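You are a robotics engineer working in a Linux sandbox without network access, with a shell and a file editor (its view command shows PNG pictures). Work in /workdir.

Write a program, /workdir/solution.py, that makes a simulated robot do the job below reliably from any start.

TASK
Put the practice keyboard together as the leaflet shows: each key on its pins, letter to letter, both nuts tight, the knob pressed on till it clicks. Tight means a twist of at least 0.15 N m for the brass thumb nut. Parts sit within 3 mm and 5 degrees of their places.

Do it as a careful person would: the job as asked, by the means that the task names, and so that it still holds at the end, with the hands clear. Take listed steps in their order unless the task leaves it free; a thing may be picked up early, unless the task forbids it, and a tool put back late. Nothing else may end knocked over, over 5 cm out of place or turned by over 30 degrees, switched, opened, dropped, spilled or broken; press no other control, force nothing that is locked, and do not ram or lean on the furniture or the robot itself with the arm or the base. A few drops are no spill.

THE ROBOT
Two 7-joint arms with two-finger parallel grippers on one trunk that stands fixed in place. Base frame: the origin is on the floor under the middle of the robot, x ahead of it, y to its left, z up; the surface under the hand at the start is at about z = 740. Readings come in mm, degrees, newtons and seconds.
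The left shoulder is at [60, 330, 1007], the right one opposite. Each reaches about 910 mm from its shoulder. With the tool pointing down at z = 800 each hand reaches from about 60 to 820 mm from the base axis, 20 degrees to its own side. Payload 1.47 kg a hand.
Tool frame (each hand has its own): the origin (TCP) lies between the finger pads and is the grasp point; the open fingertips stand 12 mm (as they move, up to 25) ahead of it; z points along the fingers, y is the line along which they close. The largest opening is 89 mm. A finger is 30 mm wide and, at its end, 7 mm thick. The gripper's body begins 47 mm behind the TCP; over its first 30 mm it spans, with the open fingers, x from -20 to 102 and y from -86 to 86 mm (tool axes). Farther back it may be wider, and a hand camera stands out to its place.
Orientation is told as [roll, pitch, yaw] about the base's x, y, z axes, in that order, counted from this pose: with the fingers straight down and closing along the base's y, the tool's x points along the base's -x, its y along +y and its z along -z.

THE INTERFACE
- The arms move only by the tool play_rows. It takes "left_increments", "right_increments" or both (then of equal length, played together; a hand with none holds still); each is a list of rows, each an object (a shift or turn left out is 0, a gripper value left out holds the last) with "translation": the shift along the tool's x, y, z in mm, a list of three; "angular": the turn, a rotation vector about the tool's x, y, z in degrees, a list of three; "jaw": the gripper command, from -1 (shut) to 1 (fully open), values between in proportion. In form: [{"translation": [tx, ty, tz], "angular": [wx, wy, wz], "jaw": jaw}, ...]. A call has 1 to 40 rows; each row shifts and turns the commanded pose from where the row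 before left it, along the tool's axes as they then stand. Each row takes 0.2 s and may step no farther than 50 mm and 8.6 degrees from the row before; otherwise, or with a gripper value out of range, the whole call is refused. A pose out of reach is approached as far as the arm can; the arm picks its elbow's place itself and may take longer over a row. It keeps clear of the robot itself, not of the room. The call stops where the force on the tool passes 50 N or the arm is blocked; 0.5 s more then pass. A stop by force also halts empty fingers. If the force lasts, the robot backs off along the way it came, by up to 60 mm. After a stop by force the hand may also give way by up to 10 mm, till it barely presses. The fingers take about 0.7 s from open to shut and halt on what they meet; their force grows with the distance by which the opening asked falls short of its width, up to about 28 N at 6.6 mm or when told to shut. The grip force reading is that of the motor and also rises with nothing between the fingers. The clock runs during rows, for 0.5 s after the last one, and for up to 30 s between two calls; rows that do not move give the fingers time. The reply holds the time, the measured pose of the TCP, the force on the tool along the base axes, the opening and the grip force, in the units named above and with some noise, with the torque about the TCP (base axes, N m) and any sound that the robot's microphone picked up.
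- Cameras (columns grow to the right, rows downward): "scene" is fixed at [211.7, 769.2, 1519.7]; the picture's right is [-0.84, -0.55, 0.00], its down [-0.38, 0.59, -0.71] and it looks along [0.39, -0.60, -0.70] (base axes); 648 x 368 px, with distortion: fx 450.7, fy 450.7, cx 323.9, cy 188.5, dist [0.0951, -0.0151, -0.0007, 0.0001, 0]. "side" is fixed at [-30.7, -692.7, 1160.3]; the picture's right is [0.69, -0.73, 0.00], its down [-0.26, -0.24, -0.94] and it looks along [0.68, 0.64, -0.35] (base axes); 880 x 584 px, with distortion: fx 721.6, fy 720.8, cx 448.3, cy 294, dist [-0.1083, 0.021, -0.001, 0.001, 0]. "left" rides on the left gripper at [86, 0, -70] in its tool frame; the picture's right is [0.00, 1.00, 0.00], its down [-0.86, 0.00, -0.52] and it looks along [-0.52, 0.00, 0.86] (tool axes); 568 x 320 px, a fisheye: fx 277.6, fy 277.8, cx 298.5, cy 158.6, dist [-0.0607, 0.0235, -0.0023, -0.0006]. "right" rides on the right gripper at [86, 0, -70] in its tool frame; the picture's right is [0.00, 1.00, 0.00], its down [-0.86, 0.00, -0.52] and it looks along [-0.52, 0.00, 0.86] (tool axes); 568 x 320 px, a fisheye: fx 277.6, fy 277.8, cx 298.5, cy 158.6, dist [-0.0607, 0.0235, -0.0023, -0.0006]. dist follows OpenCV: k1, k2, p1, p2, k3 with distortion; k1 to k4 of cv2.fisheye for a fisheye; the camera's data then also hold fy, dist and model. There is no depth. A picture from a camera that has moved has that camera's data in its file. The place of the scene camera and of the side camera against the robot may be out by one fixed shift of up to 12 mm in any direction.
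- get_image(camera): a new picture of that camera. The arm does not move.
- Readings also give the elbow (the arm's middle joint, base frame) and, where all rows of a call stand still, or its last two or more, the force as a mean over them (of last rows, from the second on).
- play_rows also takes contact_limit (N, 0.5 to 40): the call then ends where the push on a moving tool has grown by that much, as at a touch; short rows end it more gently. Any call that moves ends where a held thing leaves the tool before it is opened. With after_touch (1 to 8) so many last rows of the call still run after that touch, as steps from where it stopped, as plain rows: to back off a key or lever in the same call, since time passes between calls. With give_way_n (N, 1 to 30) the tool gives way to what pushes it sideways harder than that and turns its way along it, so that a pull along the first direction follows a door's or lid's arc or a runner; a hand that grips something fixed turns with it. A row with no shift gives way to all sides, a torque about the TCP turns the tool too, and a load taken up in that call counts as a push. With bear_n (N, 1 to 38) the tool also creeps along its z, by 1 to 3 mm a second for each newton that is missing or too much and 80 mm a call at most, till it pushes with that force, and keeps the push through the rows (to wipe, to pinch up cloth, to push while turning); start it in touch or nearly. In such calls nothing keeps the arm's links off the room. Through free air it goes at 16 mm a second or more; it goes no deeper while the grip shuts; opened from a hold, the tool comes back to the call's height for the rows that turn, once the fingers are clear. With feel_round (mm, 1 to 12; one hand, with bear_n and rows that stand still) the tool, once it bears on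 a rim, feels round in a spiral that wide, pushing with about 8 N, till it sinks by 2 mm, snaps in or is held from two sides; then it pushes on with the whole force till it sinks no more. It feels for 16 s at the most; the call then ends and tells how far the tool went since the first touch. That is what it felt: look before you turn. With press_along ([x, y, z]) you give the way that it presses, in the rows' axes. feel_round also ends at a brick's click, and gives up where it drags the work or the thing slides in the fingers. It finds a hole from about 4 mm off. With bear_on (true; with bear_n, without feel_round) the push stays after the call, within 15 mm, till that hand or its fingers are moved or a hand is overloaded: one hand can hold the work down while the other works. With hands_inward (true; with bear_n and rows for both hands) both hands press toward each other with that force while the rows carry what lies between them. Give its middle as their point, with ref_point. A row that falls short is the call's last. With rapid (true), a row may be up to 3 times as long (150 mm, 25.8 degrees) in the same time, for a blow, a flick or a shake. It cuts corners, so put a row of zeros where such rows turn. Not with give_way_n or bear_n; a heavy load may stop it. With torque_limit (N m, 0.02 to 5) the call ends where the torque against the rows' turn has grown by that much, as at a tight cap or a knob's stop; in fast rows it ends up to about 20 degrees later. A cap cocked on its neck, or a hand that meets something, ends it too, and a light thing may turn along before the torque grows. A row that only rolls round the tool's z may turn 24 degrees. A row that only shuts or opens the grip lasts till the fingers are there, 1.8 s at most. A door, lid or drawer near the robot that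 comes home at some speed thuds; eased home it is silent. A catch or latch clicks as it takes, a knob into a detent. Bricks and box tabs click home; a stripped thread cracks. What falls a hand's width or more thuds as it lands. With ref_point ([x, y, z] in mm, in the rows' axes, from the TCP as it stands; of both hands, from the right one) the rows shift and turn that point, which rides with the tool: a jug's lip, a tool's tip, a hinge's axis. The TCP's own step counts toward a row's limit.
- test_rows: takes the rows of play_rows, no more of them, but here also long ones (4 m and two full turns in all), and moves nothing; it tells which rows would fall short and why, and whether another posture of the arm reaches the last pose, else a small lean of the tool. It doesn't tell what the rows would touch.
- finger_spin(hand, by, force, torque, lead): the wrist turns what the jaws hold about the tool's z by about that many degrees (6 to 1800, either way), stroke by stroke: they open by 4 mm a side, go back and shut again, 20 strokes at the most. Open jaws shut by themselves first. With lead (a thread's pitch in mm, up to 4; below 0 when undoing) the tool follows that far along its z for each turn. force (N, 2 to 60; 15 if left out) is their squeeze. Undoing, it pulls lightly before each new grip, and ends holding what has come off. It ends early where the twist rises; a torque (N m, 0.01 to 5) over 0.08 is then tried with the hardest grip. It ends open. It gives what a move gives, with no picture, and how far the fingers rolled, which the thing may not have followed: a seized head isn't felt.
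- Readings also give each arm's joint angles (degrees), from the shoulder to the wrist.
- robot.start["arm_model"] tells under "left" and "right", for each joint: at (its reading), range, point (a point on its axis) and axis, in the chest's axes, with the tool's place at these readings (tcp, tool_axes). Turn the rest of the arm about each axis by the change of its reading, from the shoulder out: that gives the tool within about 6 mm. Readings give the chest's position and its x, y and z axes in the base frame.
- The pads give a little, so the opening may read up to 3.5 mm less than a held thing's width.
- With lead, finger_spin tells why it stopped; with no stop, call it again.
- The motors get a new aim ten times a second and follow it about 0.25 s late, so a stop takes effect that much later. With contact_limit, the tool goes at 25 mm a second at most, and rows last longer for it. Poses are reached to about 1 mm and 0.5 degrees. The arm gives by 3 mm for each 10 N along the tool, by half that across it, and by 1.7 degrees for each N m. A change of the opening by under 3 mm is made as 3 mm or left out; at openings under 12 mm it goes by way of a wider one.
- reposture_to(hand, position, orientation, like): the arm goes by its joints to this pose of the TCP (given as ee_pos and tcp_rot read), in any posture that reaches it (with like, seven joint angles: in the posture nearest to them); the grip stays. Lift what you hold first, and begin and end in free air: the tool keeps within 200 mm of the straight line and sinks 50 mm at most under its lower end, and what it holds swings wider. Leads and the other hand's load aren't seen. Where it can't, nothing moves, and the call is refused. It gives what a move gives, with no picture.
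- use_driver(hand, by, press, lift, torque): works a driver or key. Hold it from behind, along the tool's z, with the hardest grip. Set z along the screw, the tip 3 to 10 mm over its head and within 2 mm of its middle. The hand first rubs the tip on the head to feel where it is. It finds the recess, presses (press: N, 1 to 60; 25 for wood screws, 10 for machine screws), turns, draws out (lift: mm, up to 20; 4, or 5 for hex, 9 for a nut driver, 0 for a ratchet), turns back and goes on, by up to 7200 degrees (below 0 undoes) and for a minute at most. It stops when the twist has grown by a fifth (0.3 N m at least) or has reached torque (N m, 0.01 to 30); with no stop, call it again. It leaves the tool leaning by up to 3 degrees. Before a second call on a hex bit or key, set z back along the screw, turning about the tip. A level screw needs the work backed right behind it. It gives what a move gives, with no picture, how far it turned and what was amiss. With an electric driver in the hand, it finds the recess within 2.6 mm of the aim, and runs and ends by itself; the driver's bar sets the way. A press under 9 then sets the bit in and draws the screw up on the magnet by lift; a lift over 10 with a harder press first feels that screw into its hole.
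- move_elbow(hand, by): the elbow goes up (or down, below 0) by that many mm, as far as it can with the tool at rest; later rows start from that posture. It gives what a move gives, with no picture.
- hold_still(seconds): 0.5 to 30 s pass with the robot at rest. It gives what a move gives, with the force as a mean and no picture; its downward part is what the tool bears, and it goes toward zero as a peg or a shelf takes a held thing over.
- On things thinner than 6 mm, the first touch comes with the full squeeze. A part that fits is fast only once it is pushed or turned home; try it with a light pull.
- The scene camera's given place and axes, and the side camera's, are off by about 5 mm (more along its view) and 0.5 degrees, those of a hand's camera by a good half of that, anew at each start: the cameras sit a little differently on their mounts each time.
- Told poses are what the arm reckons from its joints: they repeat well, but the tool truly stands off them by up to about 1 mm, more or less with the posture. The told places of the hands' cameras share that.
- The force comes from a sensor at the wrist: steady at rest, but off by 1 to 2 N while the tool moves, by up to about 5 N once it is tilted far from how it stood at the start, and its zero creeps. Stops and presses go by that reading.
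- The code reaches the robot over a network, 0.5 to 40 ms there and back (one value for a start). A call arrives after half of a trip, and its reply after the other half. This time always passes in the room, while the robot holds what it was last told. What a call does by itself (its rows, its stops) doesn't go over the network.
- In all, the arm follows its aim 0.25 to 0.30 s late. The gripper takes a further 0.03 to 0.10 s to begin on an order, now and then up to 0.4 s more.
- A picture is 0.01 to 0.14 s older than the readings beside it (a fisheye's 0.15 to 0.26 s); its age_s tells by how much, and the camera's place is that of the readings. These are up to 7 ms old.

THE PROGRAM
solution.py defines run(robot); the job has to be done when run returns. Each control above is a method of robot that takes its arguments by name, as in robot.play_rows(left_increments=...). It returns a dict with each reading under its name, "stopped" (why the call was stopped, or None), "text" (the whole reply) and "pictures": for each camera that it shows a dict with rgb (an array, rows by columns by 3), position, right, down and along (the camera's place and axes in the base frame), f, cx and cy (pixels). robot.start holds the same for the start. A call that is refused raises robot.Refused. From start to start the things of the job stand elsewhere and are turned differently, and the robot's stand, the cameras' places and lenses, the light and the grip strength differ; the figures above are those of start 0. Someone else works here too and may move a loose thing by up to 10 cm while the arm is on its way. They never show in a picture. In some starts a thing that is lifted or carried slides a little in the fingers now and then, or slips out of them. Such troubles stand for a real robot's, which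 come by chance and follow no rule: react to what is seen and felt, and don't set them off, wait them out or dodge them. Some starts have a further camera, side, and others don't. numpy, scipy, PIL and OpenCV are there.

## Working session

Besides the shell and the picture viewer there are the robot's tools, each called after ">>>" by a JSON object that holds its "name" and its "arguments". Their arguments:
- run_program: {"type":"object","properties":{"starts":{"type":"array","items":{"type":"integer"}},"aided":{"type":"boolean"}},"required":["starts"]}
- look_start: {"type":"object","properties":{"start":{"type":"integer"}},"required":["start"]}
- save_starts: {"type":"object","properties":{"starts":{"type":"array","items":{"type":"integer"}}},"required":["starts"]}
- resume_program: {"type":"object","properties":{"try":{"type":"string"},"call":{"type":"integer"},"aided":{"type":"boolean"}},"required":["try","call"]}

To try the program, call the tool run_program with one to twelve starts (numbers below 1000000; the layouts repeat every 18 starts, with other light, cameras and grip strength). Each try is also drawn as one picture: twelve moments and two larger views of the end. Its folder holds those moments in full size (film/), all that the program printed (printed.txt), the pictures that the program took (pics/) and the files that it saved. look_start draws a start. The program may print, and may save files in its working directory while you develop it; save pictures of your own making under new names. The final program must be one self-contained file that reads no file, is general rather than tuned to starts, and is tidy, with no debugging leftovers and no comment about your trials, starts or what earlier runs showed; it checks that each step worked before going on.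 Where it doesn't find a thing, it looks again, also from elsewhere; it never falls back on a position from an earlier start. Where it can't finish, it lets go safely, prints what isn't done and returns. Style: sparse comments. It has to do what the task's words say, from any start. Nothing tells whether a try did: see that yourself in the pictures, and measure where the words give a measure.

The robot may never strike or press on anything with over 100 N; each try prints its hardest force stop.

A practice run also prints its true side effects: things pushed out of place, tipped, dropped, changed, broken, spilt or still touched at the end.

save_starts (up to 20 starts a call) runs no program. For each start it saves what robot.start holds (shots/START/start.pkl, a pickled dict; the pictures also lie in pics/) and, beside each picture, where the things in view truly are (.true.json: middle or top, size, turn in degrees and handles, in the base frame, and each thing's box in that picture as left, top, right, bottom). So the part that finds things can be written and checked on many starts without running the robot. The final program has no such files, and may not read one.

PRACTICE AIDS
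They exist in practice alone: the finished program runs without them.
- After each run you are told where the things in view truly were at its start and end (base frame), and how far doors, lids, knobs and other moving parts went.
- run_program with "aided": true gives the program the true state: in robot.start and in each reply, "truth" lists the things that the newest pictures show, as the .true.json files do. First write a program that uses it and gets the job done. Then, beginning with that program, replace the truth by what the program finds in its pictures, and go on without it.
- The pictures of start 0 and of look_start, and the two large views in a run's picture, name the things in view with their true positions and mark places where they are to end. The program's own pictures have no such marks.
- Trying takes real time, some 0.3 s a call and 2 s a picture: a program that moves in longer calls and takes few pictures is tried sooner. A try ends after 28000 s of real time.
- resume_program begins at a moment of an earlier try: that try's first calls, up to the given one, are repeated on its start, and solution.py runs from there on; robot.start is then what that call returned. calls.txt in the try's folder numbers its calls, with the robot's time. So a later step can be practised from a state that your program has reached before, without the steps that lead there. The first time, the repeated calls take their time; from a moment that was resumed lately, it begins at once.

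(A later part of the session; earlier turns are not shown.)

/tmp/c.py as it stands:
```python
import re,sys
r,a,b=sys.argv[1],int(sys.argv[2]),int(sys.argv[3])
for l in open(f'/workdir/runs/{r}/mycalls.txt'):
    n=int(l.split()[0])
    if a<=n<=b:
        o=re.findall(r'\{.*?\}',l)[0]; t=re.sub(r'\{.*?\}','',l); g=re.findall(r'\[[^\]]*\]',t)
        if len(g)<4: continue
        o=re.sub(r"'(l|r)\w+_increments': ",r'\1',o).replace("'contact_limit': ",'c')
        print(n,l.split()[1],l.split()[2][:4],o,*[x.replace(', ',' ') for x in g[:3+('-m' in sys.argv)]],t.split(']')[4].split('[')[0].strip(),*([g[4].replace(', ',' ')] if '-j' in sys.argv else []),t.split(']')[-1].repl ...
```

>>> {"name": "run_program", "arguments": {"starts": [136,137,138,139,140,141,142,143,144,145,146,147]}}

```text
start 136: the program ran to its end; ended at 1625 s after 848 calls; force stops 0; side effects: none; picture: runs/028_start136/film.png
truly, at the start (base frame, mm): low c piano key middle [679.0, 340.0, 748.0], turned -92.0 degrees; black piano key middle [418.0, 348.0, 753.0], turned -81.0 degrees; note d piano key middle [467.0, -178.0, 748.0], turned 49.0 degrees; black piano key middle [395.0, -292.0, 753.0], turned -73.0 degrees; note e piano key middle [533.0, 402.0, 748.0], turned -89.0 degrees; note f piano key middle [801.0, -316.0, 748.0], turned -156.0 degrees; black piano key middle [609.0, -365.0, 753.0], turned -119.0 degrees; note g piano key middle [453.0, 555.0, 748.0], turned -134.0 degrees; black piano key middle [529.0, 301.0, 753.0], turned -89.0 degrees; note a piano key middle [425.0, 215.0, 748.0], turned -16.0 degrees; black piano key middle [418.0, -21.0, 753.0], turned 16.0 degrees; note b piano key middle [656.0, 478.0, 748.0], turned -68.0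 degrees; high c piano key middle [696.0, 289.0, 748.0], turned -87.0 degrees; top panel middle [737.0, 102.0, 746.0], turned -100.0 degrees; brass thumb nut middle [628.0, -117.0, 748.0], turned -6.0 degrees; brass thumb nut middle [894.0, -157.0, 748.0], turned -14.0 degrees
truly, at the end (base frame, mm): low c piano key middle [574.0, 148.0, 770.0], turned -89.0 degrees; black piano key middle [599.0, 111.0, 775.0], turned -89.0 degrees; note d piano key middle [574.0, 125.0, 770.0], turned -89.0 degrees; black piano key middle [600.0, 70.0, 775.0], turned -88.0 degrees; note e piano key middle [574.0, 101.0, 770.0], turned -89.0 degrees; note f piano key middle [575.0, 77.0, 770.0], turned -89.0 degrees; black piano key middle [601.0, 16.0, 775.0], turned -88.0 degrees; note g piano key middle [576.0, 54.0, 770.0], turned -89.0 degrees; black piano key middle [598.0, 139.0, 775.0], turned -89.0 degrees; note a piano key middle [576.0, 30.0, 770.0], turned -89.0 degrees; black piano key middle [600.0, 43.0, 775.0], turned -88.0 degrees; note b piano key middle [577.0, 7.0, 770.0], turned -89.0 degrees; high c piano key middle [577.0, -17.0, 770.0], turned -89.0 degrees; top panel middle [638.0, 92.0, 785.0], turned -88.0 degrees; brass thumb nut middle [636.0, 227.0, 799.0], turned 143.0 degrees; brass thumb nut middle [641.0, -45.0, 799.0], turned 65.0 degrees
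The keyboard is together.

start 137: the program ran to its end; ended at 1170 s after 607 calls; force stops 0; side effects: none; picture: runs/028_start137/film.png
truly, at the start (base frame, mm): low c piano key middle [688.0, 352.0, 748.0], turned -88.0 degrees; black piano key middle [351.0, 220.0, 753.0], turned 71.0 degrees; note d piano key middle [402.0, -108.0, 748.0], turned -86.0 degrees; black piano key middle [365.0, -61.0, 753.0], turned 81.0 degrees; note e piano key middle [510.0, 551.0, 748.0], turned 108.0 degrees; note f piano key middle [732.0, -248.0, 748.0], turned -74.0 degrees; black piano key middle [464.0, -240.0, 753.0], turned -157.0 degrees; note g piano key middle [477.0, 385.0, 748.0], turned 93.0 degrees; black piano key middle [627.0, 467.0, 753.0], turned 109.0 degrees; note a piano key middle [576.0, -126.0, 748.0], turned -66.0 degrees; black piano key middle [727.0, -181.0, 753.0], turned 95.0 degrees; note b piano key middle [807.0, 502.0, 748.0], turned 156.0 degrees; high c piano key middle [678.0, 289.0, 748.0], turned -99.0 degrees; top panel middle [733.0, 76.0, 746.0], turned -95.0 degrees; brass thumb nut middle [412.0, 2.0, 748.0], turned 154.0 degrees; brass thumb nut middle [572.0, -294.0, 748.0], turned 34.0 degrees
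truly, at the end (base frame, mm): low c piano key middle [573.0, 148.0, 770.0], turned -90.0 degrees; black piano key middle [597.0, 140.0, 775.0], turned -89.0 degrees; note d piano key middle [573.0, 125.0, 770.0], turned -90.0 degrees; black piano key middle [598.0, 70.0, 775.0], turned -89.0 degrees; note e piano key middle [574.0, 101.0, 770.0], turned -89.0 degrees; note f piano key middle [574.0, 78.0, 770.0], turned -89.0 degrees; black piano key middle [600.0, 17.0, 775.0], turned -89.0 degrees; note g piano key middle [574.0, 54.0, 770.0], turned -89.0 degrees; black piano key middle [598.0, 111.0, 775.0], turned -89.0 degrees; note a piano key middle [574.0, 31.0, 770.0], turned -90.0 degrees; black piano key middle [599.0, 43.0, 775.0], turned -89.0 degrees; note b piano key middle [574.0, 8.0, 770.0], turned -89.0 degrees; high c piano key middle [575.0, -16.0, 770.0], turned -89.0 degrees; top panel middle [638.0, 90.0, 785.0], turned -89.0 degrees; brass thumb nut middle [636.0, 227.0, 799.0], turned 3.0 degrees; brass thumb nut middle [639.0, -45.0, 799.0], turned 38.0 degrees
The keyboard is together.

start 138: the program ran to its end; ended at 1424 s after 702 calls; force stops 0; side effects: none; picture: runs/028_start138/film.png
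truly, at the start (base frame, mm): low c piano key middle [540.0, 626.0, 748.0], turned -53.0 degrees; black piano key middle [409.0, 338.0, 753.0], turned -7.0 degrees; note d piano key middle [705.0, -148.0, 748.0], turned -57.0 degrees; black piano key middle [416.0, 12.0, 753.0], turned 117.0 degrees; note e piano key middle [574.0, 505.0, 748.0], turned -86.0 degrees; note f piano key middle [692.0, -15.0, 748.0], turned -97.0 degrees; black piano key middle [538.0, -152.0, 753.0], turned -151.0 degrees; note g piano key middle [575.0, 449.0, 748.0], turned -90.0 degrees; black piano key middle [642.0, 593.0, 753.0], turned 14.0 degrees; note a piano key middle [577.0, -65.0, 748.0], turned -93.0 degrees; black piano key middle [538.0, -253.0, 753.0], turned 68.0 degrees; note b piano key middle [850.0, 448.0, 748.0], turned -75.0 degrees; high c piano key middle [658.0, 387.0, 748.0], turned 93.0 degrees; top panel middle [767.0, 177.0, 746.0], turned -87.0 degrees; brass thumb nut middle [823.0, -214.0, 748.0], turned -84.0 degrees; brass thumb nut middle [415.0, -69.0, 748.0], turned 58.0 degrees
truly, at the end (base frame, mm): low c piano key middle [625.0, 249.0, 770.0], turned -90.0 degrees; black piano key middle [650.0, 143.0, 775.0], turned -90.0 degrees; note d piano key middle [625.0, 226.0, 770.0], turned -90.0 degrees; black piano key middle [650.0, 170.0, 775.0], turned -90.0 degrees; note e piano key middle [625.0, 202.0, 770.0], turned -90.0 degrees; note f piano key middle [625.0, 178.0, 770.0], turned -90.0 degrees; black piano key middle [650.0, 211.0, 775.0], turned -90.0 degrees; note g piano key middle [625.0, 155.0, 770.0], turned -90.0 degrees; black piano key middle [650.0, 117.0, 775.0], turned -90.0 degrees; note a piano key middle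 [625.0, 132.0, 770.0], turned -90.0 degrees; black piano key middle [650.0, 240.0, 775.0], turned -90.0 degrees; note b piano key middle [625.0, 108.0, 770.0], turned -90.0 degrees; high c piano key middle [625.0, 84.0, 770.0], turned -90.0 degrees; top panel middle [689.0, 192.0, 785.0], turned -90.0 degrees; brass thumb nut middle [689.0, 327.0, 799.0], turned -38.0 degrees; brass thumb nut middle [690.0, 55.0, 799.0], turned -180.0 degrees
The keyboard is together.

start 139: the program ran to its end; ended at 1508 s after 802 calls; force stops 0; side effects: none; picture: runs/028_start139/film.png
truly, at the start (base frame, mm): low c piano key middle [700.0, 305.0, 748.0], turned -98.0 degrees; black piano key middle [552.0, 475.0, 753.0], turned -87.0 degrees; note d piano key middle [827.0, -275.0, 748.0], turned 104.0 degrees; black piano key middle [673.0, -135.0, 753.0], turned 85.0 degrees; note e piano key middle [397.0, 415.0, 748.0], turned 64.0 degrees; note f piano key middle [523.0, -167.0, 748.0], turned -104.0 degrees; black piano key middle [516.0, -342.0, 753.0], turned -48.0 degrees; note g piano key middle [464.0, 293.0, 748.0], turned -60.0 degrees; black piano key middle [680.0, 517.0, 753.0], turned 135.0 degrees; note a piano key middle [474.0, -249.0, 748.0], turned -88.0 degrees; black piano key middle [633.0, -224.0, 753.0], turned -89.0 degrees; note b piano key middle [658.0, 372.0, 748.0], turned -82.0 degrees; high c piano key middle [685.0, 232.0, 748.0], turned -90.0 degrees; top panel middle [722.0, 53.0, 746.0], turned -91.0 degrees; brass thumb nut middle [654.0, -281.0, 748.0], turned -52.0 degrees; brass thumb nut middle [754.0, -129.0, 748.0], turned -174.0 degrees
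truly, at the end (base frame, mm): low c piano key middle [571.0, 98.0, 770.0], turned -91.0 degrees; black piano key middle [596.0, 60.0, 775.0], turned -91.0 degrees; note d piano key middle [571.0, 75.0, 770.0], turned -91.0 degrees; black piano key middle [594.0, -8.0, 775.0], turned -90.0 degrees; note e piano key middle [571.0, 51.0, 770.0], turned -91.0 degrees; note f piano key middle [570.0, 28.0, 770.0], turned -91.0 degrees; black piano key middle [594.0, -34.0, 775.0], turned -91.0 degrees; note g piano key middle [570.0, 5.0, 770.0], turned -91.0 degrees; black piano key middle [595.0, 89.0, 775.0], turned -91.0 degrees; note a piano key middle [569.0, -19.0, 770.0], turned -91.0 degrees; black piano key middle [594.0, 19.0, 775.0], turned -91.0 degrees; note b piano key middle [569.0, -43.0, 770.0], turned -91.0 degrees; high c piano key middle [569.0, -66.0, 770.0], turned -91.0 degrees; top panel middle [634.0, 40.0, 785.0], turned -91.0 degrees; brass thumb nut middle [632.0, -97.0, 799.0], turned -53.0 degrees; brass thumb nut middle [636.0, 175.0, 799.0], turned 138.0 degrees
The keyboard is together.

start 140: the program ran to its end; ended at 1048 s after 527 calls; force stops 0; side effects: none; picture: runs/028_start140/film.png
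truly, at the start (base frame, mm): low c piano key middle [607.0, 386.0, 748.0], turned -21.0 degrees; black piano key middle [451.0, 434.0, 753.0], turned 150.0 degrees; note d piano key middle [474.0, -203.0, 748.0], turned -72.0 degrees; black piano key middle [378.0, 15.0, 753.0], turned 165.0 degrees; note e piano key middle [377.0, 164.0, 748.0], turned 8.0 degrees; note f piano key middle [795.0, -114.0, 748.0], turned -58.0 degrees; black piano key middle [602.0, -64.0, 753.0], turned -75.0 degrees; note g piano key middle [709.0, 376.0, 748.0], turned -11.0 degrees; black piano key middle [436.0, 541.0, 753.0], turned 123.0 degrees; note a piano key middle [473.0, -134.0, 748.0], turned 88.0 degrees; black piano key middle [516.0, -308.0, 753.0], turned -97.0 degrees; note b piano key middle [847.0, 471.0, 748.0], turned -102.0 degrees; high c piano key middle [641.0, 512.0, 748.0], turned -92.0 degrees; top panel middle [733.0, 105.0, 746.0], turned 95.0 degrees; brass thumb nut middle [711.0, -230.0, 748.0], turned -125.0 degrees; brass thumb nut middle [658.0, -224.0, 748.0], turned -2.0 degrees
truly, at the end (base frame, mm): low c piano key middle [574.0, 198.0, 770.0], turned -90.0 degrees; black piano key middle [599.0, 160.0, 775.0], turned -90.0 degrees; note d piano key middle [574.0, 174.0, 770.0], turned -90.0 degrees; black piano key middle [599.0, 66.0, 775.0], turned -90.0 degrees; note e piano key middle [574.0, 151.0, 770.0], turned -90.0 degrees; note f piano key middle [574.0, 128.0, 770.0], turned -90.0 degrees; black piano key middle [599.0, 93.0, 775.0], turned -90.0 degrees; note g piano key middle [574.0, 104.0, 770.0], turned -90.0 degrees; black piano key middle [599.0, 189.0, 775.0], turned -90.0 degrees; note a piano key middle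 [575.0, 80.0, 770.0], turned -90.0 degrees; black piano key middle [599.0, 119.0, 775.0], turned -90.0 degrees; note b piano key middle [574.0, 57.0, 770.0], turned -90.0 degrees; high c piano key middle [575.0, 34.0, 770.0], turned -90.0 degrees; top panel middle [638.0, 141.0, 785.0], turned 90.0 degrees; brass thumb nut middle [638.0, 276.0, 799.0], turned -77.0 degrees; brass thumb nut middle [639.0, 4.0, 799.0], turned 1.0 degrees
The keyboard is together.

start 141: the program ran to its end; ended at 1208 s after 621 calls; force stops 1, the hardest at 50 N; side effects: none; picture: runs/028_start141/film.png
truly, at the start (base frame, mm): low c piano key middle [708.0, 357.0, 748.0], turned -95.0 degrees; black piano key middle [417.0, 70.0, 753.0], turned 115.0 degrees; note d piano key middle [553.0, -106.0, 748.0], turned 89.0 degrees; black piano key middle [644.0, -239.0, 753.0], turned 96.0 degrees; note e piano key middle [471.0, 427.0, 748.0], turned -72.0 degrees; note f piano key middle [753.0, -315.0, 748.0], turned -5.0 degrees; black piano key middle [654.0, -385.0, 753.0], turned 106.0 degrees; note g piano key middle [420.0, 288.0, 748.0], turned -82.0 degrees; black piano key middle [537.0, 572.0, 753.0], turned -113.0 degrees; note a piano key middle [498.0, -214.0, 748.0], turned 67.0 degrees; black piano key middle [717.0, -153.0, 753.0], turned -76.0 degrees; note b piano key middle [678.0, 446.0, 748.0], turned -85.0 degrees; high c piano key middle [674.0, 297.0, 748.0], turned 88.0 degrees; top panel middle [731.0, 96.0, 746.0], turned -81.0 degrees; brass thumb nut middle [606.0, -187.0, 748.0], turned 5.0 degrees; brass thumb nut middle [364.0, -229.0, 748.0], turned -109.0 degrees
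truly, at the end (base frame, mm): low c piano key middle [574.0, 148.0, 770.0], turned -90.0 degrees; black piano key middle [599.0, 110.0, 775.0], turned -90.0 degrees; note d piano key middle [574.0, 125.0, 770.0], turned -90.0 degrees; black piano key middle [600.0, 16.0, 775.0], turned -90.0 degrees; note e piano key middle [574.0, 101.0, 770.0], turned -90.0 degrees; note f piano key middle [574.0, 78.0, 770.0], turned -90.0 degrees; black piano key middle [600.0, 42.0, 775.0], turned -89.0 degrees; note g piano key middle [574.0, 54.0, 770.0], turned -90.0 degrees; black piano key middle [599.0, 139.0, 775.0], turned -90.0 degrees; note a piano key middle [575.0, 31.0, 770.0], turned -90.0 degrees; black piano key middle [599.0, 69.0, 775.0], turned -89.0 degrees; note b piano key middle [574.0, 7.0, 770.0], turned -89.0 degrees; high c piano key middle [575.0, -16.0, 770.0], turned -90.0 degrees; top panel middle [639.0, 90.0, 785.0], turned -90.0 degrees; brass thumb nut middle [639.0, -46.0, 799.0], turned 8.0 degrees; brass thumb nut middle [638.0, 226.0, 799.0], turned -79.0 degrees
The keyboard is together.

start 142: the program ran to its end; ended at 1066 s after 527 calls; force stops 0; side effects: none; picture: runs/028_start142/film.png
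truly, at the start (base frame, mm): low c piano key middle [702.0, 357.0, 748.0], turned -80.0 degrees; black piano key middle [374.0, 195.0, 753.0], turned -159.0 degrees; note d piano key middle [699.0, -160.0, 748.0], turned 173.0 degrees; black piano key middle [427.0, 53.0, 753.0], turned 0.0 degrees; note e piano key middle [647.0, 478.0, 748.0], turned -6.0 degrees; note f piano key middle [554.0, -361.0, 748.0], turned 109.0 degrees; black piano key middle [701.0, -302.0, 753.0], turned 114.0 degrees; note g piano key middle [467.0, 371.0, 748.0], turned -93.0 degrees; black piano key middle [589.0, 583.0, 753.0], turned 95.0 degrees; note a piano key middle [356.0, 36.0, 748.0], turned -3.0 degrees; black piano key middle [446.0, -163.0, 753.0], turned 118.0 degrees; note b piano key middle [775.0, 511.0, 748.0], turned -163.0 degrees; high c piano key middle [695.0, 284.0, 748.0], turned -85.0 degrees; top panel middle [744.0, 83.0, 746.0], turned -85.0 degrees; brass thumb nut middle [627.0, -182.0, 748.0], turned -155.0 degrees; brass thumb nut middle [418.0, -260.0, 748.0], turned 151.0 degrees
truly, at the end (base frame, mm): low c piano key middle [575.0, 149.0, 770.0], turned -90.0 degrees; black piano key middle [599.0, 111.0, 775.0], turned -91.0 degrees; note d piano key middle [575.0, 125.0, 770.0], turned -90.0 degrees; black piano key middle [599.0, 69.0, 775.0], turned -90.0 degrees; note e piano key middle [575.0, 102.0, 770.0], turned -90.0 degrees; note f piano key middle [574.0, 77.0, 770.0], turned -90.0 degrees; black piano key middle [599.0, 43.0, 775.0], turned -90.0 degrees; note g piano key middle [574.0, 54.0, 770.0], turned -90.0 degrees; black piano key middle [599.0, 139.0, 775.0], turned -91.0 degrees; note a piano key middle [575.0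, 31.0, 770.0], turned -90.0 degrees; black piano key middle [599.0, 16.0, 775.0], turned -91.0 degrees; note b piano key middle [574.0, 7.0, 770.0], turned -90.0 degrees; high c piano key middle [574.0, -17.0, 770.0], turned -90.0 degrees; top panel middle [638.0, 91.0, 785.0], turned -90.0 degrees; brass thumb nut middle [638.0, -46.0, 799.0], turned -143.0 degrees; brass thumb nut middle [639.0, 226.0, 799.0], turned -165.0 degrees
The keyboard is together.

start 143: the program ran to its end; ended at 1109 s after 561 calls; force stops 0; side effects: none; picture: runs/028_start143/film.png
truly, at the start (base frame, mm): low c piano key middle [782.0, 306.0, 748.0], turned 78.0 degrees; black piano key middle [408.0, 25.0, 753.0], turned 26.0 degrees; note d piano key middle [385.0, -305.0, 748.0], turned 109.0 degrees; black piano key middle [608.0, -143.0, 753.0], turned 106.0 degrees; note e piano key middle [605.0, 449.0, 748.0], turned -90.0 degrees; note f piano key middle [815.0, -270.0, 748.0], turned -72.0 degrees; black piano key middle [577.0, -290.0, 753.0], turned -70.0 degrees; note g piano key middle [505.0, 351.0, 748.0], turned 97.0 degrees; black piano key middle [392.0, 192.0, 753.0], turned -12.0 degrees; note a piano key middle [397.0, -129.0, 748.0], turned -51.0 degrees; black piano key middle [733.0, -141.0, 753.0], turned 90.0 degrees; note b piano key middle [753.0, 468.0, 748.0], turned -162.0 degrees; high c piano key middle [616.0, 284.0, 748.0], turned -85.0 degrees; top panel middle [744.0, 58.0, 746.0], turned -87.0 degrees; brass thumb nut middle [597.0, -196.0, 748.0], turned -30.0 degrees; brass thumb nut middle [613.0, -395.0, 748.0], turned -108.0 degrees
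truly, at the end (base frame, mm): low c piano key middle [575.0, 99.0, 770.0], turned -91.0 degrees; black piano key middle [599.0, 19.0, 775.0], turned -91.0 degrees; note d piano key middle [575.0, 75.0, 770.0], turned -91.0 degrees; black piano key middle [598.0, -8.0, 775.0], turned -91.0 degrees; note e piano key middle [574.0, 52.0, 770.0], turned -91.0 degrees; note f piano key middle [574.0, 28.0, 770.0], turned -91.0 degrees; black piano key middle [598.0, -34.0, 775.0], turned -91.0 degrees; note g piano key middle [574.0, 5.0, 770.0], turned -91.0 degrees; black piano key middle [600.0, 89.0, 775.0], turned -91.0 degrees; note a piano key middle [574.0, -19.0, 770.0], turned -91.0 degrees; black piano key middle [599.0, 61.0, 775.0], turned -91.0 degrees; note b piano key middle [574.0, -42.0, 770.0], turned -91.0 degrees; high c piano key middle [573.0, -66.0, 770.0], turned -91.0 degrees; top panel middle [638.0, 40.0, 785.0], turned -91.0 degrees; brass thumb nut middle [636.0, -97.0, 799.0], turned -28.0 degrees; brass thumb nut middle [640.0, 175.0, 799.0], turned -57.0 degrees
The keyboard is together.

start 144: the program ran to its end; ended at 1309 s after 668 calls; force stops 0; side effects: none; picture: runs/028_start144/film.png
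truly, at the start (base frame, mm): low c piano key middle [885.0, 386.0, 748.0], turned -158.0 degrees; black piano key middle [683.0, 232.0, 753.0], turned 113.0 degrees; note d piano key middle [497.0, -327.0, 748.0], turned -81.0 degrees; black piano key middle [476.0, 138.0, 753.0], turned -36.0 degrees; note e piano key middle [576.0, 349.0, 748.0], turned -94.0 degrees; note f piano key middle [768.0, -241.0, 748.0], turned 82.0 degrees; black piano key middle [684.0, -383.0, 753.0], turned -149.0 degrees; note g piano key middle [453.0, 291.0, 748.0], turned 90.0 degrees; black piano key middle [662.0, 419.0, 753.0], turned 77.0 degrees; note a piano key middle [572.0, -186.0, 748.0], turned -97.0 degrees; black piano key middle [751.0, -158.0, 753.0], turned -119.0 degrees; note b piano key middle [644.0, 514.0, 748.0], turned 71.0 degrees; high c piano key middle [710.0, 297.0, 748.0], turned -93.0 degrees; top panel middle [800.0, 43.0, 746.0], turned -84.0 degrees; brass thumb nut middle [884.0, -251.0, 748.0], turned 121.0 degrees; brass thumb nut middle [772.0, -297.0, 748.0], turned 18.0 degrees
truly, at the end (base frame, mm): low c piano key middle [625.0, 97.0, 770.0], turned -90.0 degrees; black piano key middle [650.0, 60.0, 775.0], turned -90.0 degrees; note d piano key middle [625.0, 74.0, 770.0], turned -90.0 degrees; black piano key middle [650.0, 88.0, 775.0], turned -90.0 degrees; note e piano key middle [625.0, 51.0, 770.0], turned -90.0 degrees; note f piano key middle [625.0, 27.0, 770.0], turned -90.0 degrees; black piano key middle [649.0, -36.0, 775.0], turned -90.0 degrees; note g piano key middle [625.0, 4.0, 770.0], turned -90.0 degrees; black piano key middle [650.0, 19.0, 775.0], turned -90.0 degrees; note a piano key middle [625.0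, -20.0, 770.0], turned -90.0 degrees; black piano key middle [649.0, -8.0, 775.0], turned -90.0 degrees; note b piano key middle [625.0, -43.0, 770.0], turned -90.0 degrees; high c piano key middle [625.0, -67.0, 770.0], turned -91.0 degrees; top panel middle [688.0, 39.0, 785.0], turned -90.0 degrees; brass thumb nut middle [689.0, 175.0, 799.0], turned -109.0 degrees; brass thumb nut middle [688.0, -97.0, 799.0], turned 32.0 degrees
The keyboard is together.

start 145: the program ran to its end; ended at 456 s after 311 calls; force stops 0; side effects: kb note e is still touched; picture: runs/028_start145/film.png
truly, at the start (base frame, mm): low c piano key middle [752.0, 362.0, 748.0], turned -102.0 degrees; black piano key middle [529.0, 283.0, 753.0], turned -95.0 degrees; note d piano key middle [761.0, -261.0, 748.0], turned 131.0 degrees; black piano key middle [416.0, -296.0, 753.0], turned 134.0 degrees; note e piano key middle [514.0, 538.0, 748.0], turned -90.0 degrees; note f piano key middle [594.0, -246.0, 748.0], turned -70.0 degrees; black piano key middle [646.0, -353.0, 753.0], turned -163.0 degrees; note g piano key middle [466.0, 379.0, 748.0], turned 111.0 degrees; black piano key middle [643.0, 602.0, 753.0], turned 160.0 degrees; note a piano key middle [421.0, -18.0, 748.0], turned -156.0 degrees; black piano key middle [792.0, 14.0, 753.0], turned 179.0 degrees; note b piano key middle [768.0, 446.0, 748.0], turned -113.0 degrees; high c piano key middle [721.0, 305.0, 748.0], turned -87.0 degrees; top panel middle [723.0, 65.0, 746.0], turned -88.0 degrees; brass thumb nut middle [507.0, -125.0, 748.0], turned 42.0 degrees; brass thumb nut middle [423.0, -203.0, 748.0], turned 82.0 degrees
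truly, at the end (base frame, mm): low c piano key middle [575.0, 148.0, 770.0], turned -90.0 degrees; black piano key middle [600.0, 139.0, 775.0], turned -90.0 degrees; note d piano key middle [575.0, 125.0, 770.0], turned -90.0 degrees; black piano key middle [600.0, 42.0, 775.0], turned -90.0 degrees; note e piano key middle [509.0, 175.0, 928.0], turned 0.0 degrees; note f piano key middle [594.0, -246.0, 748.0], turned -70.0 degrees; black piano key middle [599.0, 16.0, 775.0], turned -90.0 degrees; note g piano key middle [466.0, 379.0, 748.0], turned 111.0 degrees; black piano key middle [599.0, 70.0, 775.0], turned -90.0 degrees; note a piano key middle [421.0, -18.0, 748.0], turned -156.0 degrees; black piano key middle [600.0, 111.0, 775.0], turned -90.0 degrees; note b piano key middle [768.0, 446.0, 748.0], turned -113.0 degrees; high c piano key middle [721.0, 305.0, 748.0], turned -87.0 degrees; top panel middle [723.0, 65.0, 746.0], turned -88.0 degrees; brass thumb nut middle [507.0, -125.0, 748.0], turned 42.0 degrees; brass thumb nut middle [423.0, -203.0, 748.0], turned 82.0 degrees
Stopped: reposture_to was refused: it found no way there; nothing moved
Not fitted: 1 x E, 1 x F, 1 x G, 1 x A, 1 x B, 1 x high C, 1 x top panel, 2 x nut, 1 x knob

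start 146: the program ran to its end; ended at 549 s after 371 calls; force stops 0; side effects: kb note g is still touched; picture: runs/028_start146/film.png
truly, at the start (base frame, mm): low c piano key middle [855.0, 506.0, 748.0], turned -109.0 degrees; black piano key middle [549.0, 573.0, 753.0], turned -87.0 degrees; note d piano key middle [606.0, -228.0, 748.0], turned 95.0 degrees; black piano key middle [733.0, -268.0, 753.0], turned -37.0 degrees; note e piano key middle [536.0, 494.0, 748.0], turned -76.0 degrees; note f piano key middle [848.0, -180.0, 748.0], turned -103.0 degrees; black piano key middle [431.0, -257.0, 753.0], turned 166.0 degrees; note g piano key middle [400.0, 385.0, 748.0], turned -79.0 degrees; black piano key middle [576.0, 378.0, 753.0], turned -57.0 degrees; note a piano key middle [352.0, 64.0, 748.0], turned 172.0 degrees; black piano key middle [576.0, -103.0, 753.0], turned 87.0 degrees; note b piano key middle [723.0, 415.0, 748.0], turned -93.0 degrees; high c piano key middle [380.0, 227.0, 748.0], turned 32.0 degrees; top panel middle [719.0, 194.0, 746.0], turned -87.0 degrees; brass thumb nut middle [765.0, -120.0, 748.0], turned 81.0 degrees; brass thumb nut middle [665.0, -138.0, 748.0], turned -54.0 degrees
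truly, at the end (base frame, mm): low c piano key middle [574.0, 198.0, 770.0], turned -90.0 degrees; black piano key middle [600.0, 189.0, 775.0], turned -90.0 degrees; note d piano key middle [575.0, 175.0, 770.0], turned -90.0 degrees; black piano key middle [600.0, 119.0, 775.0], turned -90.0 degrees; note e piano key middle [575.0, 151.0, 770.0], turned -90.0 degrees; note f piano key middle [575.0, 127.0, 770.0], turned -90.0 degrees; black piano key middle [599.0, 92.0, 775.0], turned -90.0 degrees; note g piano key middle [508.0, 125.0, 930.0], turned 180.0 degrees; black piano key middle [600.0, 160.0, 775.0], turned -90.0 degrees; note a piano key middle [352.0, 64.0, 748.0], turned 172.0 degrees; black piano key middle [600.0, 66.0, 775.0], turned -90.0 degrees; note b piano key middle [723.0, 415.0, 748.0], turned -93.0 degrees; high c piano key middle [380.0, 227.0, 748.0], turned 32.0 degrees; top panel middle [719.0, 194.0, 746.0], turned -87.0 degrees; brass thumb nut middle [765.0, -120.0, 748.0], turned 81.0 degrees; brass thumb nut middle [665.0, -138.0, 748.0], turned -54.0 degrees
Stopped: reposture_to was refused: it found no way there; nothing moved
Not fitted: 1 x G, 1 x A, 1 x B, 1 x high C, 1 x top panel, 2 x nut, 1 x knob

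start 147: the program ran to its end; ended at 1136 s after 566 calls; force stops 0; side effects: none; picture: runs/028_start147/film.png
truly, at the start (base frame, mm): low c piano key middle [685.0, 342.0, 748.0], turned -83.0 degrees; black piano key middle [539.0, 337.0, 753.0], turned -75.0 degrees; note d piano key middle [477.0, -148.0, 748.0], turned 69.0 degrees; black piano key middle [741.0, -321.0, 753.0], turned -138.0 degrees; note e piano key middle [511.0, 387.0, 748.0], turned -89.0 degrees; note f piano key middle [762.0, -154.0, 748.0], turned -71.0 degrees; black piano key middle [345.0, -188.0, 753.0], turned 31.0 degrees; note g piano key middle [370.0, 250.0, 748.0], turned 67.0 degrees; black piano key middle [572.0, 433.0, 753.0], turned -77.0 degrees; note a piano key middle [778.0, -235.0, 748.0], turned -94.0 degrees; black piano key middle [481.0, -318.0, 753.0], turned -102.0 degrees; note b piano key middle [832.0, 456.0, 748.0], turned 129.0 degrees; high c piano key middle [705.0, 295.0, 748.0], turned -90.0 degrees; top panel middle [740.0, 112.0, 746.0], turned -82.0 degrees; brass thumb nut middle [619.0, -206.0, 748.0], turned 20.0 degrees; brass thumb nut middle [706.0, -83.0, 748.0], turned 163.0 degrees
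truly, at the end (base frame, mm): low c piano key middle [574.0, 148.0, 770.0], turned -91.0 degrees; black piano key middle [598.0, 139.0, 775.0], turned -90.0 degrees; note d piano key middle [574.0, 125.0, 770.0], turned -90.0 degrees; black piano key middle [597.0, 16.0, 775.0], turned -90.0 degrees; note e piano key middle [573.0, 101.0, 770.0], turned -90.0 degrees; note f piano key middle [574.0, 77.0, 770.0], turned -90.0 degrees; black piano key middle [598.0, 69.0, 775.0], turned -90.0 degrees; note g piano key middle [573.0, 54.0, 770.0], turned -91.0 degrees; black piano key middle [599.0, 110.0, 775.0], turned -91.0 degrees; note a piano key middle [573.0, 30.0, 770.0], turned -90.0 degrees; black piano key middle [597.0, 42.0, 775.0], turned -90.0 degrees; note b piano key middle [573.0, 7.0, 770.0], turned -90.0 degrees; high c piano key middle [573.0, -17.0, 770.0], turned -90.0 degrees; top panel middle [638.0, 89.0, 785.0], turned -90.0 degrees; brass thumb nut middle [639.0, 225.0, 799.0], turned 65.0 degrees; brass thumb nut middle [637.0, -47.0, 799.0], turned 154.0 degrees
The keyboard is together.
```

```bash
cd /workdir/runs; for r in 028_*; do echo "== $r"; grep -E "TROUBLE|strays|lift off|inspect|missed|NOT SEATED|drag|cut short|unflip" $r/log.txt | cut -c1-190 | head -14; done
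```

```text
== 028_start136
[461 686] TROUBLE the nut slipped [635.9 -44.3 849.9]
[484 716] inspect nut 0 -> 90 3 0.38 [539.27 348.2  751.92] -89
[496 737] strays 0:0.94 90:0.90 180:0.97 [124.81  27.12  46.51]
[505 762] strays 0:0.93 90:0.89 180:0.95 [125.64  28.13  45.81]
[505 762] lift off [1122, 202, 177, 190] ('left', array([-8.5,  0. , 31.7]), (0.0, array([  0., -28.])), np.float64(23.7))
[511 786] missed 0.0 0.0
[513 789] TROUBLE the fingers missed the nut [571.6 -37.3 856.2]
[537 818] strays 0:0.93 90:0.92 180:0.97 [129.24  28.86  46.05]
[546 837] strays 0:0.92 90:0.89 180:0.94 [128.85  29.73  45.75]
[546 837] lift off [1131, 425, 414, 390] ('left', array([-6.19,  0.  , 31.21]), (0.0, array([  0., -20.])), np.float64(23.7))
[566 886] inspect nut 180 -> 180 3 0.9 [409.18 191.89 747.79] 59
[630 1140] unflip [-110.7   -8.   132.7  113.1    6.5   62.2  -70.6] [ 10.2   5.4  14.4 113.6  -1.7  61.2 -64.6] [509.7 129.9 949.7]
[652 1177] inspect nut 90 -> 90 3 0.15 [388.41 194.08 751.69] 135
[670 1204] inspect nut 90 -> 90 3 0.87 [396.22 190.87 751.59] -120
== 028_start137
[424 604] TROUBLE the left arm was stopped: stopped in row 9 (left hand): the held thing left the tool; the commanded pose is now the measured one [594.   -9.4 846.5]
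[449 634] strays 0:0.70 90:0.67 180:0.74 [108.29 -32.04  44.5 ]
[458 656] strays 0:0.75 90:0.72 180:0.77 [108.11 -31.95  44.81]
[458 656] lift off [1120, 99, 105, 137] ('left', array([ 0.  ,  1.26, 28.58]), (89.99999999999999, array([-4.,  0.])), np.float64(23.7))
[478 709] inspect nut 180 -> 180 3 0.8 [409.76  95.59 747.83] -30
[528 919] inspect nut 90 -> 90 3 0.8 [ 459.42 -172.58  751.82] 122
[550 956] inspect nut 0 -> 0 3 0.78 [ 530.5  -125.54  749.08] 120
== 028_start138
[251 380] TROUBLE the left arm was stopped: stopped in row 8 (left hand): the held thing left the tool; the commanded pose is now the measured one [476.6  99.2 846.6]
[275 423] inspect D 180 -> 180 3 0.66 [408.86 128.29 748.79] -14
[528 968] missed 0.0 0.0
[530 970] TROUBLE the fingers missed the nut [ 814.  -216.6  791.1]
[548 999] inspect nut 0 -> 90 2 0.86 [ 797.45 -277.39  751.82] 137
[584 1060] inspect nut 0 -> 90 3 0.79 [650.45 -24.63 751.96] -57
[590 1087] unflip [-125.5   -6.1  148.2  113.6    4.    61.2  -69.2] [ 10.3   5.3  14.1 113.6  -1.5  61.  -64.9] [510.3 129.6 950.3]
[627 1156] inspect nut 0 -> 0 3 0.62 [553.93 -91.42 749.06] -60
== 028_start139
[212 317] TROUBLE the right arm was stopped: stopped in row 18 (right hand): the held thing left the tool; the commanded pose is now the measured one [ 544.4 -172.1  862.2]
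[238 358] strays 0:0.56 90:0.61 180:0.63 -90:0.61 [167.13  -6.23  43.62]
[247 384] strays 0:0.71 90:0.76 180:0.75 -90:0.76 [174.6   -6.83  42.5 ]
[247 384] lift off [57, 89, 121, 153, 201, 201, 302] ('right', array([ 0. , 20. , 27.7]), (89.99999999999999, array([ 0., -0.])), np.float64(15.999999999999998))
[267 438] inspect D -90 -> 90 3 0.77 [410.36  48.37 752.28] -180
[334 537] TROUBLE the left arm was stopped: stopped in row 5 (left hand): the held thing left the tool; the commanded pose is now the measured one [439.1 391.7 869.4]
[356 566] inspect E 0 -> 0 3 0.95 [396.63 417.21 747.7 ] 62
[574 984] TROUBLE the right arm was stopped: stopped in row 15 (right hand): the held thing left the tool; the commanded pose is now the measured one [425.5 104.2 843.2]
[593 1020] inspect nut 0 -> 0 1 0.0 [798.13 313.46 749.2 ] 0
[607 1045] strays 0:-0.16 90:-0.20 180:-0.11 [-31.02 -53.37  40.43]
[644 1100] inspect nut 90 -> 90 2 0.66 [ 506.65 -393.2   751.69] 8
[667 1140] TROUBLE the right arm was stopped: stopped in row 13 (right hand): the held thing left the tool; the commanded pose is now the measured one [ 439.6 -185.8  815. ]
[689 1177] inspect nut 0 -> 0 3 0.88 [ 453.92 -229.65  748.76] 1
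[692 1183] TROUBLE the nut is not where it was [ 454.1 -229.1  827.8]
== 028_start140
[459 830] unflip [-122.9   -6.2  145.5  113.7    4.2   61.4  -69.2] [ 11.3   5.3  13.1 113.6  -1.1  61.2 -65.2] [509.5 129.7 950. ]
== 028_start141
[333 503] missed 0.0 0.0
[335 505] TROUBLE the fingers missed the G [375.7 282.2 785.8]
[357 540] inspect G 0 -> 0 3 0.84 [396.29 337.23 748.14] -84
[548 971] unflip [-121.5   -6.4  144.1  113.7    4.5   61.   -69.6] [  9.9   5.3  14.6 113.7  -1.5  61.1 -64.9] [509.7 129.7 950.3]
== 028_start142
[4 10] unflip [ 143.9  -23.3 -107.7  110.5  -24.7   64.4 -134. ] [ 13.6   5.3  10.8 113.6  -1.2  61.1 -65.3] [510.3 130.  950.5]
[449 812] unflip [-122.4   -6.9  144.9  113.2    4.6   61.6  -69.7] [  6.6   5.4  17.9 113.8  -1.9  61.  -64.8] [510.  130.  949.9]
== 028_start143
[252 382] unflip [-120.9   -6.   143.6  113.9    4.4   60.9  -69.3] [  7.5   5.4  17.  113.6  -1.7  61.2 -64.7] [509.8 129.8 950.1]
== 028_start144
[61 84] TROUBLE the right arm was stopped: stopped in row 4 (right hand): the held thing left the tool; the commanded pose is now the measured one [ 741.2 -151.7  872. ]
[85 126] inspect black key -90 -> -90 3 0.84 [ 759.71 -145.07  745.11] -117
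[402 621] missed 0.0 0.0
[404 623] TROUBLE the fingers missed the A [ 526.1 -180.6  783.7]
[425 657] inspect A 0 -> 0 3 0.97 [ 671.33 -171.99  747.63] -97
[593 1061] unflip [-126.3   -5.8  149.2  114.     3.4   60.8  -68.9] [ 11.    5.2  13.3 113.7  -1.2  61.1 -65. ] [510.  130.5 950.2]
== 028_start145
[254 401] unflip in vain [468.93 537.57 833.4 ]
[266 426] TROUBLE reposture_to was refused: it found no way there; nothing moved [509.2 130.  947.9]
[269 429] TROUBLE reposture_to was refused: it found no way there; nothing moved [510.3 130.6 950.3]
[272 431] TROUBLE reposture_to was refused: it found no way there; nothing moved [509.3 130.  950.1]
[275 434] TROUBLE reposture_to was refused: it found no way there; nothing moved [510.  129.1 950. ]
[278 437] TROUBLE reposture_to was refused: it found no way there; nothing moved [510.4 130.6 949.9]
[281 439] TROUBLE reposture_to was refused: it found no way there; nothing moved [509.5 130.  949.4]
[284 442] TROUBLE reposture_to was refused: it found no way there; nothing moved [511.  129.8 950.7]
[287 445] TROUBLE reposture_to was refused: it found no way there; nothing moved [509.6 129.9 949.4]
[290 448] TROUBLE reposture_to was refused: it found no way there; nothing moved [509.5 130.  950.5]
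== 028_start146
[267 417] missed 12.501704898868859 34.3
[269 419] TROUBLE the fingers missed the F [ 791.3 -166.3  800.9]
[290 456] inspect F 0 -> 0 3 0.97 [ 768.97 -192.27  747.75] -103
[326 518] TROUBLE reposture_to was refused: it found no way there; nothing moved [511.  129.4 949.7]
[329 521] TROUBLE reposture_to was refused: it found no way there; nothing moved [509.9 129.9 949.3]
[332 524] TROUBLE reposture_to was refused: it found no way there; nothing moved [510.1 129.7 950.4]
[335 526] TROUBLE reposture_to was refused: it found no way there; nothing moved [510.2 129.9 950.1]
[338 529] TROUBLE reposture_to was refused: it found no way there; nothing moved [509.8 131.1 950.1]
[341 532] TROUBLE reposture_to was refused: it found no way there; nothing moved [510.3 129.4 949.8]
[344 535] TROUBLE reposture_to was refused: it found no way there; nothing moved [510.2 129.7 949.6]
[347 538] TROUBLE reposture_to was refused: it found no way there; nothing moved [509.5 130.1 949.8]
[350 540] TROUBLE reposture_to was refused: it found no way there; nothing moved [510.8 130.5 950.4]
== 028_start147
[322 474] unflip in vain [530.86  53.32 830.6 ]
[334 492] unflip in vain [531.36  54.41 853.94]
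[341 505] unflip [-126.1   -6.   149.   113.8    3.5   61.1  -68.8] [ 10.6   5.2  13.8 113.8  -1.4  61.  -64.8] [509.5 130.2 949.4]
[504 900] unflip [-123.2   -6.2  145.9  114.     3.9   61.   -69. ] [ 10.6   5.3  13.8 113.7  -1.5  61.  -64.9] [510.3 130.4 949.5]
```

```bash
cd /workdir/runs; python3 /tmp/c.py 028_start145 246 270 60 -j | cut -c1-260; echo; python3 /tmp/c.py 028_start146 315 330 60 -j | cut -c1-260; echo; python3 /tmp/c.py 028_start147 316 342 60 -j | cut -c1-260
```

```text
246 367.7 play {r1} [528.5 123.9 822.9] [0.2 0.4 -0.1] [0.2 0.5 -0.3] 28.8 0.0 [42.3 44.6 2.4 76.2 -1.4 59.4 -135.1] 
247 368.6 play {r1} [528.6 124.5 854.4] [0.5 0.0 -0.1] [0.4 0.6 0.0] 79.5 0.0 [42.1 42.2 2.8 75.1 -1.7 62.4 -135.0] 
250 373.3 play {r15} [319.8 -339.3 1089.8] [0.1 0.3 -27.6] [-0.2 0.8 0.2] 79.5 0.1 [18.7 -43.7 -13.0 131.9 -8.7 91.2 -143.3] 
251 381.9 play {l40} [445.4 507.3 870.8] [-0.4 -0.1 -48.8] [0.2 0.7 0.4] 60.0 0.0 [-112.2 -9.2 86.6 134.3 12.8 47.3 96.7] 
252 384.1 play {l8} [467.5 537.4 830.4] [-0.1 0.3 0.3] [0.0 0.7 0.1] 59.5 0.1 [-138.7 -27.9 109.2 127.8 36.0 48.7 127.4] 
253 392.7 play {l40} [510.0 129.9 949.3] [0.0 0.0 90.1] [0.0 0.5 0.1] 60.0 0.0 [-98.6 -10.2 119.5 113.5 10.1 61.8 -73.4] 
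254 401.4 play {l40} [468.5 537.2 830.9] [-0.4 0.2 0.1] [0.0 0.2 0.1] 60.0 0.0 [-139.0 -28.1 109.3 127.4 36.4 49.2 126.9] 
257 403.7 play {l1} [467.9 537.7 804.2] [-0.4 0.2 0.1] [-0.1 0.7 0.2] 38.8 0.0 [-142.9 -31.0 114.2 128.0 40.8 46.5 123.9] 
258 404.5 play {l1} [467.9 537.7 804.2] [-0.4 0.2 0.1] [-0.1 0.7 0.3] 38.8 0.0 [-142.9 -31.0 114.2 128.0 40.8 46.5 123.9] 
259 405.2 play {l1} [468.2 538.3 783.7] [-0.4 0.2 0.1] [0.0 0.6 0.5] 38.8 0.0 [-145.9 -33.6 118.0 127.8 44.4 44.7 121.7] 
260 406.5 play {l4, c4} [468.2 537.7 770.7] [-0.4 0.2 0.1] [-0.1 0.6 0.3] 38.8 0.1 [-148.1 -34.4 120.9 127.9 45.8 43.1 120.9] 
261 407.5 play {l1} [468.2 537.8 770.4] [-0.4 0.2 0.1] [0.0 0.4 0.1] 22.8 28.2 [-148.2 -34.5 121.0 127.9 45.8 43.1 120.8] 
262 408.4 play {l2} [467.9 537.9 783.2] [-0.4 0.2 0.1] [0.4 0.3 0.3] 22.8 27.6 [-146.2 -33.2 118.4 128.0 44.0 44.4 122.0] 
263 417.3 play {l40} [510.6 232.0 863.5] [0.4 0.0 105.8] [-0.2 0.7 -0.3] 22.5 27.6 [-121.5 -9.7 132.7 127.0 10.1 47.2 -69.5] 
264 421.2 play {l17} [528.4 100.7 825.9] [-0.2 0.1 -0.3] [0.3 0.4 0.0] 22.5 28.0 [-130.7 -22.3 155.2 115.1 13.2 45.3 -163.5] 
265 425.0 play {l16} [509.3 130.0 948.2] [-0.3 0.2 89.7] [0.3 0.5 -0.2] 22.5 27.8 [-115.7 -6.6 138.2 114.2 5.1 60.7 -70.1] 
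266 425.9 play {l2} [509.2 130.0 947.9] [-0.2 0.1 89.7] [0.3 0.5 -0.1] 22.5 28.0 [-115.7 -6.7 138.2 114.2 5.1 60.7 -70.1] 
268 427.7 play {l1, c6} [509.0 130.0 949.3] [-0.2 0.1 90.2] [0.1 0.6 0.0] 22.5 27.5 [-115.6 -6.6 138.1 114.1 5.1 60.9 -69.6] 
269 428.6 play {l2} [510.3 130.6 950.3] [-0.2 0.1 90.2] [-0.1 0.6 -0.1] 22.5 27.7 [-115.7 -6.7 138.0 113.8 5.2 61.1 -69.8] 

317 503.1 play {l1} [394.5 385.0 807.1] [0.0 -0.2 -168.9] [0.1 0.0 0.1] 24.3 0.0 [-74.8 -16.8 69.1 153.8 27.7 35.7 -18.5] 
318 503.8 play {l1} [394.6 385.0 807.1] [0.0 -0.2 -168.9] [0.1 -0.2 0.2] 24.3 0.0 [-74.8 -16.9 69.1 153.8 27.7 35.7 -18.5] 
319 504.6 play {l1} [394.7 384.6 787.4] [0.1 -0.2 -168.9] [0.0 -0.1 0.4] 24.3 0.1 [-82.3 -10.8 76.6 154.8 21.8 29.7 -14.0] 
320 506.2 play {l5, c4} [394.4 384.5 767.2] [0.0 -0.1 -168.9] [0.1 0.2 0.2] 24.3 0.0 [-108.3 -6.2 101.9 155.6 15.1 23.9 -9.1] 
321 507.1 play {l1} [394.3 384.7 767.2] [0.0 -0.1 -168.9] [-0.5 0.0 0.4] 12.4 27.9 [-108.2 -6.2 101.8 155.6 15.1 23.9 -9.1] 
322 508.1 play {l2} [394.9 384.4 779.5] [0.0 0.0 -168.9] [-0.2 0.0 -0.2] 12.4 27.6 [-85.9 -6.9 79.4 155.5 15.4 26.6 -9.4] 
323 513.1 play {l22} [433.1 -43.4 781.0] [-0.1 0.1 120.0] [-0.4 0.2 0.1] 12.4 28.1 [-89.6 -38.5 130.6 112.7 39.8 47.3 -41.5] 
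324 514.5 move {'hand': 'left', 'by': 33.23519038965685} [433.4 -43.3 782.1] [-0.3 0.2 120.0] [0.1 -0.1 -0.3] 12.4 27.9 [-125.5 -26.5 170.1 115.0 6.7 38.8 -19.6] 
325 516.9 play {l9} [511.1 129.5 949.9] [0.4 0.1 89.7] [-0.1 0.0 0.0] 12.4 27.9 [-118.7 -7.3 140.9 112.9 5.4 61.9 -70.4] 
326 517.9 play {l2} [511.0 129.4 949.7] [0.4 0.0 89.8] [-0.4 0.2 0.0] 12.4 28.6 [-118.7 -7.3 140.9 112.9 5.4 61.8 -70.3] 
328 519.7 play {l1, c6} [511.0 129.2 950.7] [0.4 0.1 89.8] [0.2 -0.1 -0.2] 12.4 27.8 [-118.6 -7.2 140.9 112.8 5.4 62.0 -70.3] 
329 520.7 play {l2} [509.9 129.9 949.3] [0.4 0.1 89.8] [0.0 -0.3 0.2] 12.4 27.9 [-118.5 -7.1 140.9 113.2 5.3 61.8 -70.2] 

316 456.6 play {l1} [410.8 232.9 785.8] [0.0 0.2 157.1] [0.3 0.2 0.1] 38.4 0.0 [-77.5 -17.8 97.2 149.2 33.8 32.9 -32.1] 
317 458.0 play {l4, c4} [410.8 232.6 772.5] [-0.1 0.3 157.1] [0.1 -0.1 -0.2] 38.4 0.0 [-84.6 -18.4 105.2 149.2 36.5 30.7 -34.0] 
318 459.2 play {l1} [410.8 232.5 772.6] [0.0 0.3 157.1] [0.1 -0.1 0.0] 22.3 28.0 [-84.6 -18.4 105.1 149.2 36.5 30.7 -34.0] 
319 460.2 play {l2} [411.1 233.3 784.5] [0.0 0.3 157.2] [0.2 0.4 -0.6] 22.3 28.1 [-78.2 -17.5 97.9 149.4 33.8 32.4 -32.1] 
320 466.6 play {l29} [531.1 53.3 830.7] [-0.1 0.0 0.0] [0.3 0.3 -0.7] 22.3 28.0 [-112.8 -30.7 138.7 108.0 25.8 50.9 -166.8] 
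321 470.5 play {l16} [509.4 129.7 948.8] [-0.1 0.0 89.8] [-0.2 0.1 -0.9] 22.3 28.3 [-88.7 -15.0 107.7 113.5 16.1 62.7 -78.1] 
322 474.3 play {l16} [530.5 53.1 829.9] [0.1 0.1 0.1] [0.5 0.3 -0.4] 22.3 27.4 [-113.1 -30.7 139.1 107.9 25.4 51.0 -166.4] 
325 476.2 play {l1} [529.9 53.8 828.9] [0.1 0.1 0.1] [0.3 -0.1 -0.5] 22.3 27.9 [-113.1 -30.6 139.1 108.2 25.4 50.7 -166.5] 
326 477.0 play {l1} [530.6 54.5 828.4] [0.1 0.1 0.1] [0.3 0.2 0.0] 22.3 27.5 [-113.2 -30.7 139.1 108.1 25.5 50.8 -166.6] 
327 477.8 play {l1} [529.8 54.1 829.5] [-0.2 0.5 0.1] [0.4 0.1 -0.5] 22.3 28.0 [-113.5 -30.6 139.3 107.9 25.7 51.3 -166.8] 
328 478.5 play {l1} [530.9 54.4 828.7] [-0.2 0.5 0.1] [0.7 0.3 -0.4] 22.3 27.4 [-113.7 -30.8 139.3 107.8 25.9 51.3 -167.0] 
329 481.7 play {l13, c3} [531.0 53.6 803.2] [0.2 0.2 0.1] [0.2 0.2 -0.4] 22.3 27.7 [-114.2 -33.6 140.6 108.5 28.0 48.2 -168.2] 
330 482.7 play {l1} [531.0 53.6 803.2] [0.2 0.2 0.1] [0.2 0.3 -0.2] 28.8 0.1 [-114.2 -33.6 140.6 108.5 28.0 48.2 -168.1] 
331 483.5 play {l1} [530.6 54.1 822.7] [0.1 0.2 0.0] [0.1 0.0 -0.3] 28.8 0.1 [-114.5 -30.9 140.7 108.2 25.0 49.9 -166.3] 
332 484.8 play {l1} [530.4 54.3 853.0] [0.1 0.2 0.0] [0.3 -0.1 -0.1] 79.9 0.1 [-112.8 -28.0 138.4 107.2 22.8 53.6 -164.9] 
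333 488.4 play {l15} [509.4 128.9 949.1] [-0.2 -0.1 90.0] [0.3 -0.1 -0.1] 79.9 0.0 [-88.7 -15.0 107.9 113.4 15.9 62.6 -77.7] 
334 492.1 play {l15} [531.4 53.8 852.7] [0.0 0.2 -0.2] [0.4 0.4 -0.1] 79.9 0.1 [-112.4 -28.4 137.8 107.0 23.5 53.7 -165.6] 
337 496.2 play {l12} [319.4 339.5 1089.1] [-0.3 -0.4 28.0] [0.0 0.2 0.0] 79.9 0.1 [-130.5 53.2 151.1 131.3 -23.1 97.1 -124.0] 
338 497.6 move {'hand': 'left', 'by': 39.59298186688318} [319.4 338.7 1089.1] [0.0 -0.2 27.9] [0.2 0.0 -0.4] 79.9 0.1 [-167.5 43.3 171.1 132.5 -6.2 90.3 -146.2] 
339 500.4 play {l11} [509.6 130.6 949.1] [0.0 0.0 89.9] [-0.1 0.3 0.1] 79.9 0.0 [-126.1 -6.0 149.0 113.8 3.5 61.1 -68.8] 
340 501.4 play {l2} [509.5 130.7 949.9] [0.0 0.1 89.8] [-0.3 0.4 -0.1] 79.9 0.0 [-126.2 -5.9 149.0 113.8 3.5 61.2 -68.9] 
341 504.8 repo {'hand': 'left', 'position': [510.0, 130.0, 950.0], 'orientation': [0, 0, 90], 'like': [0, 0, 0, 105, 0, 75, -70]} [509.5 130.2 949.4] [-0.1 0.0 90.1] [0.0 0.5 -0.5] 79.9 0.1 [10.6 5.2 13.8 113.8 -1.4 61.0 -64.8] 
342 507.6 play {l11} [320.9 340.6 1090.9] [0.1 0.0 27.9] [0.1 0.1 -0.4] 79.9 0.1 [10.6 -42.6 -8.0 131.9 -5.5 90.5 -147.4] 
```

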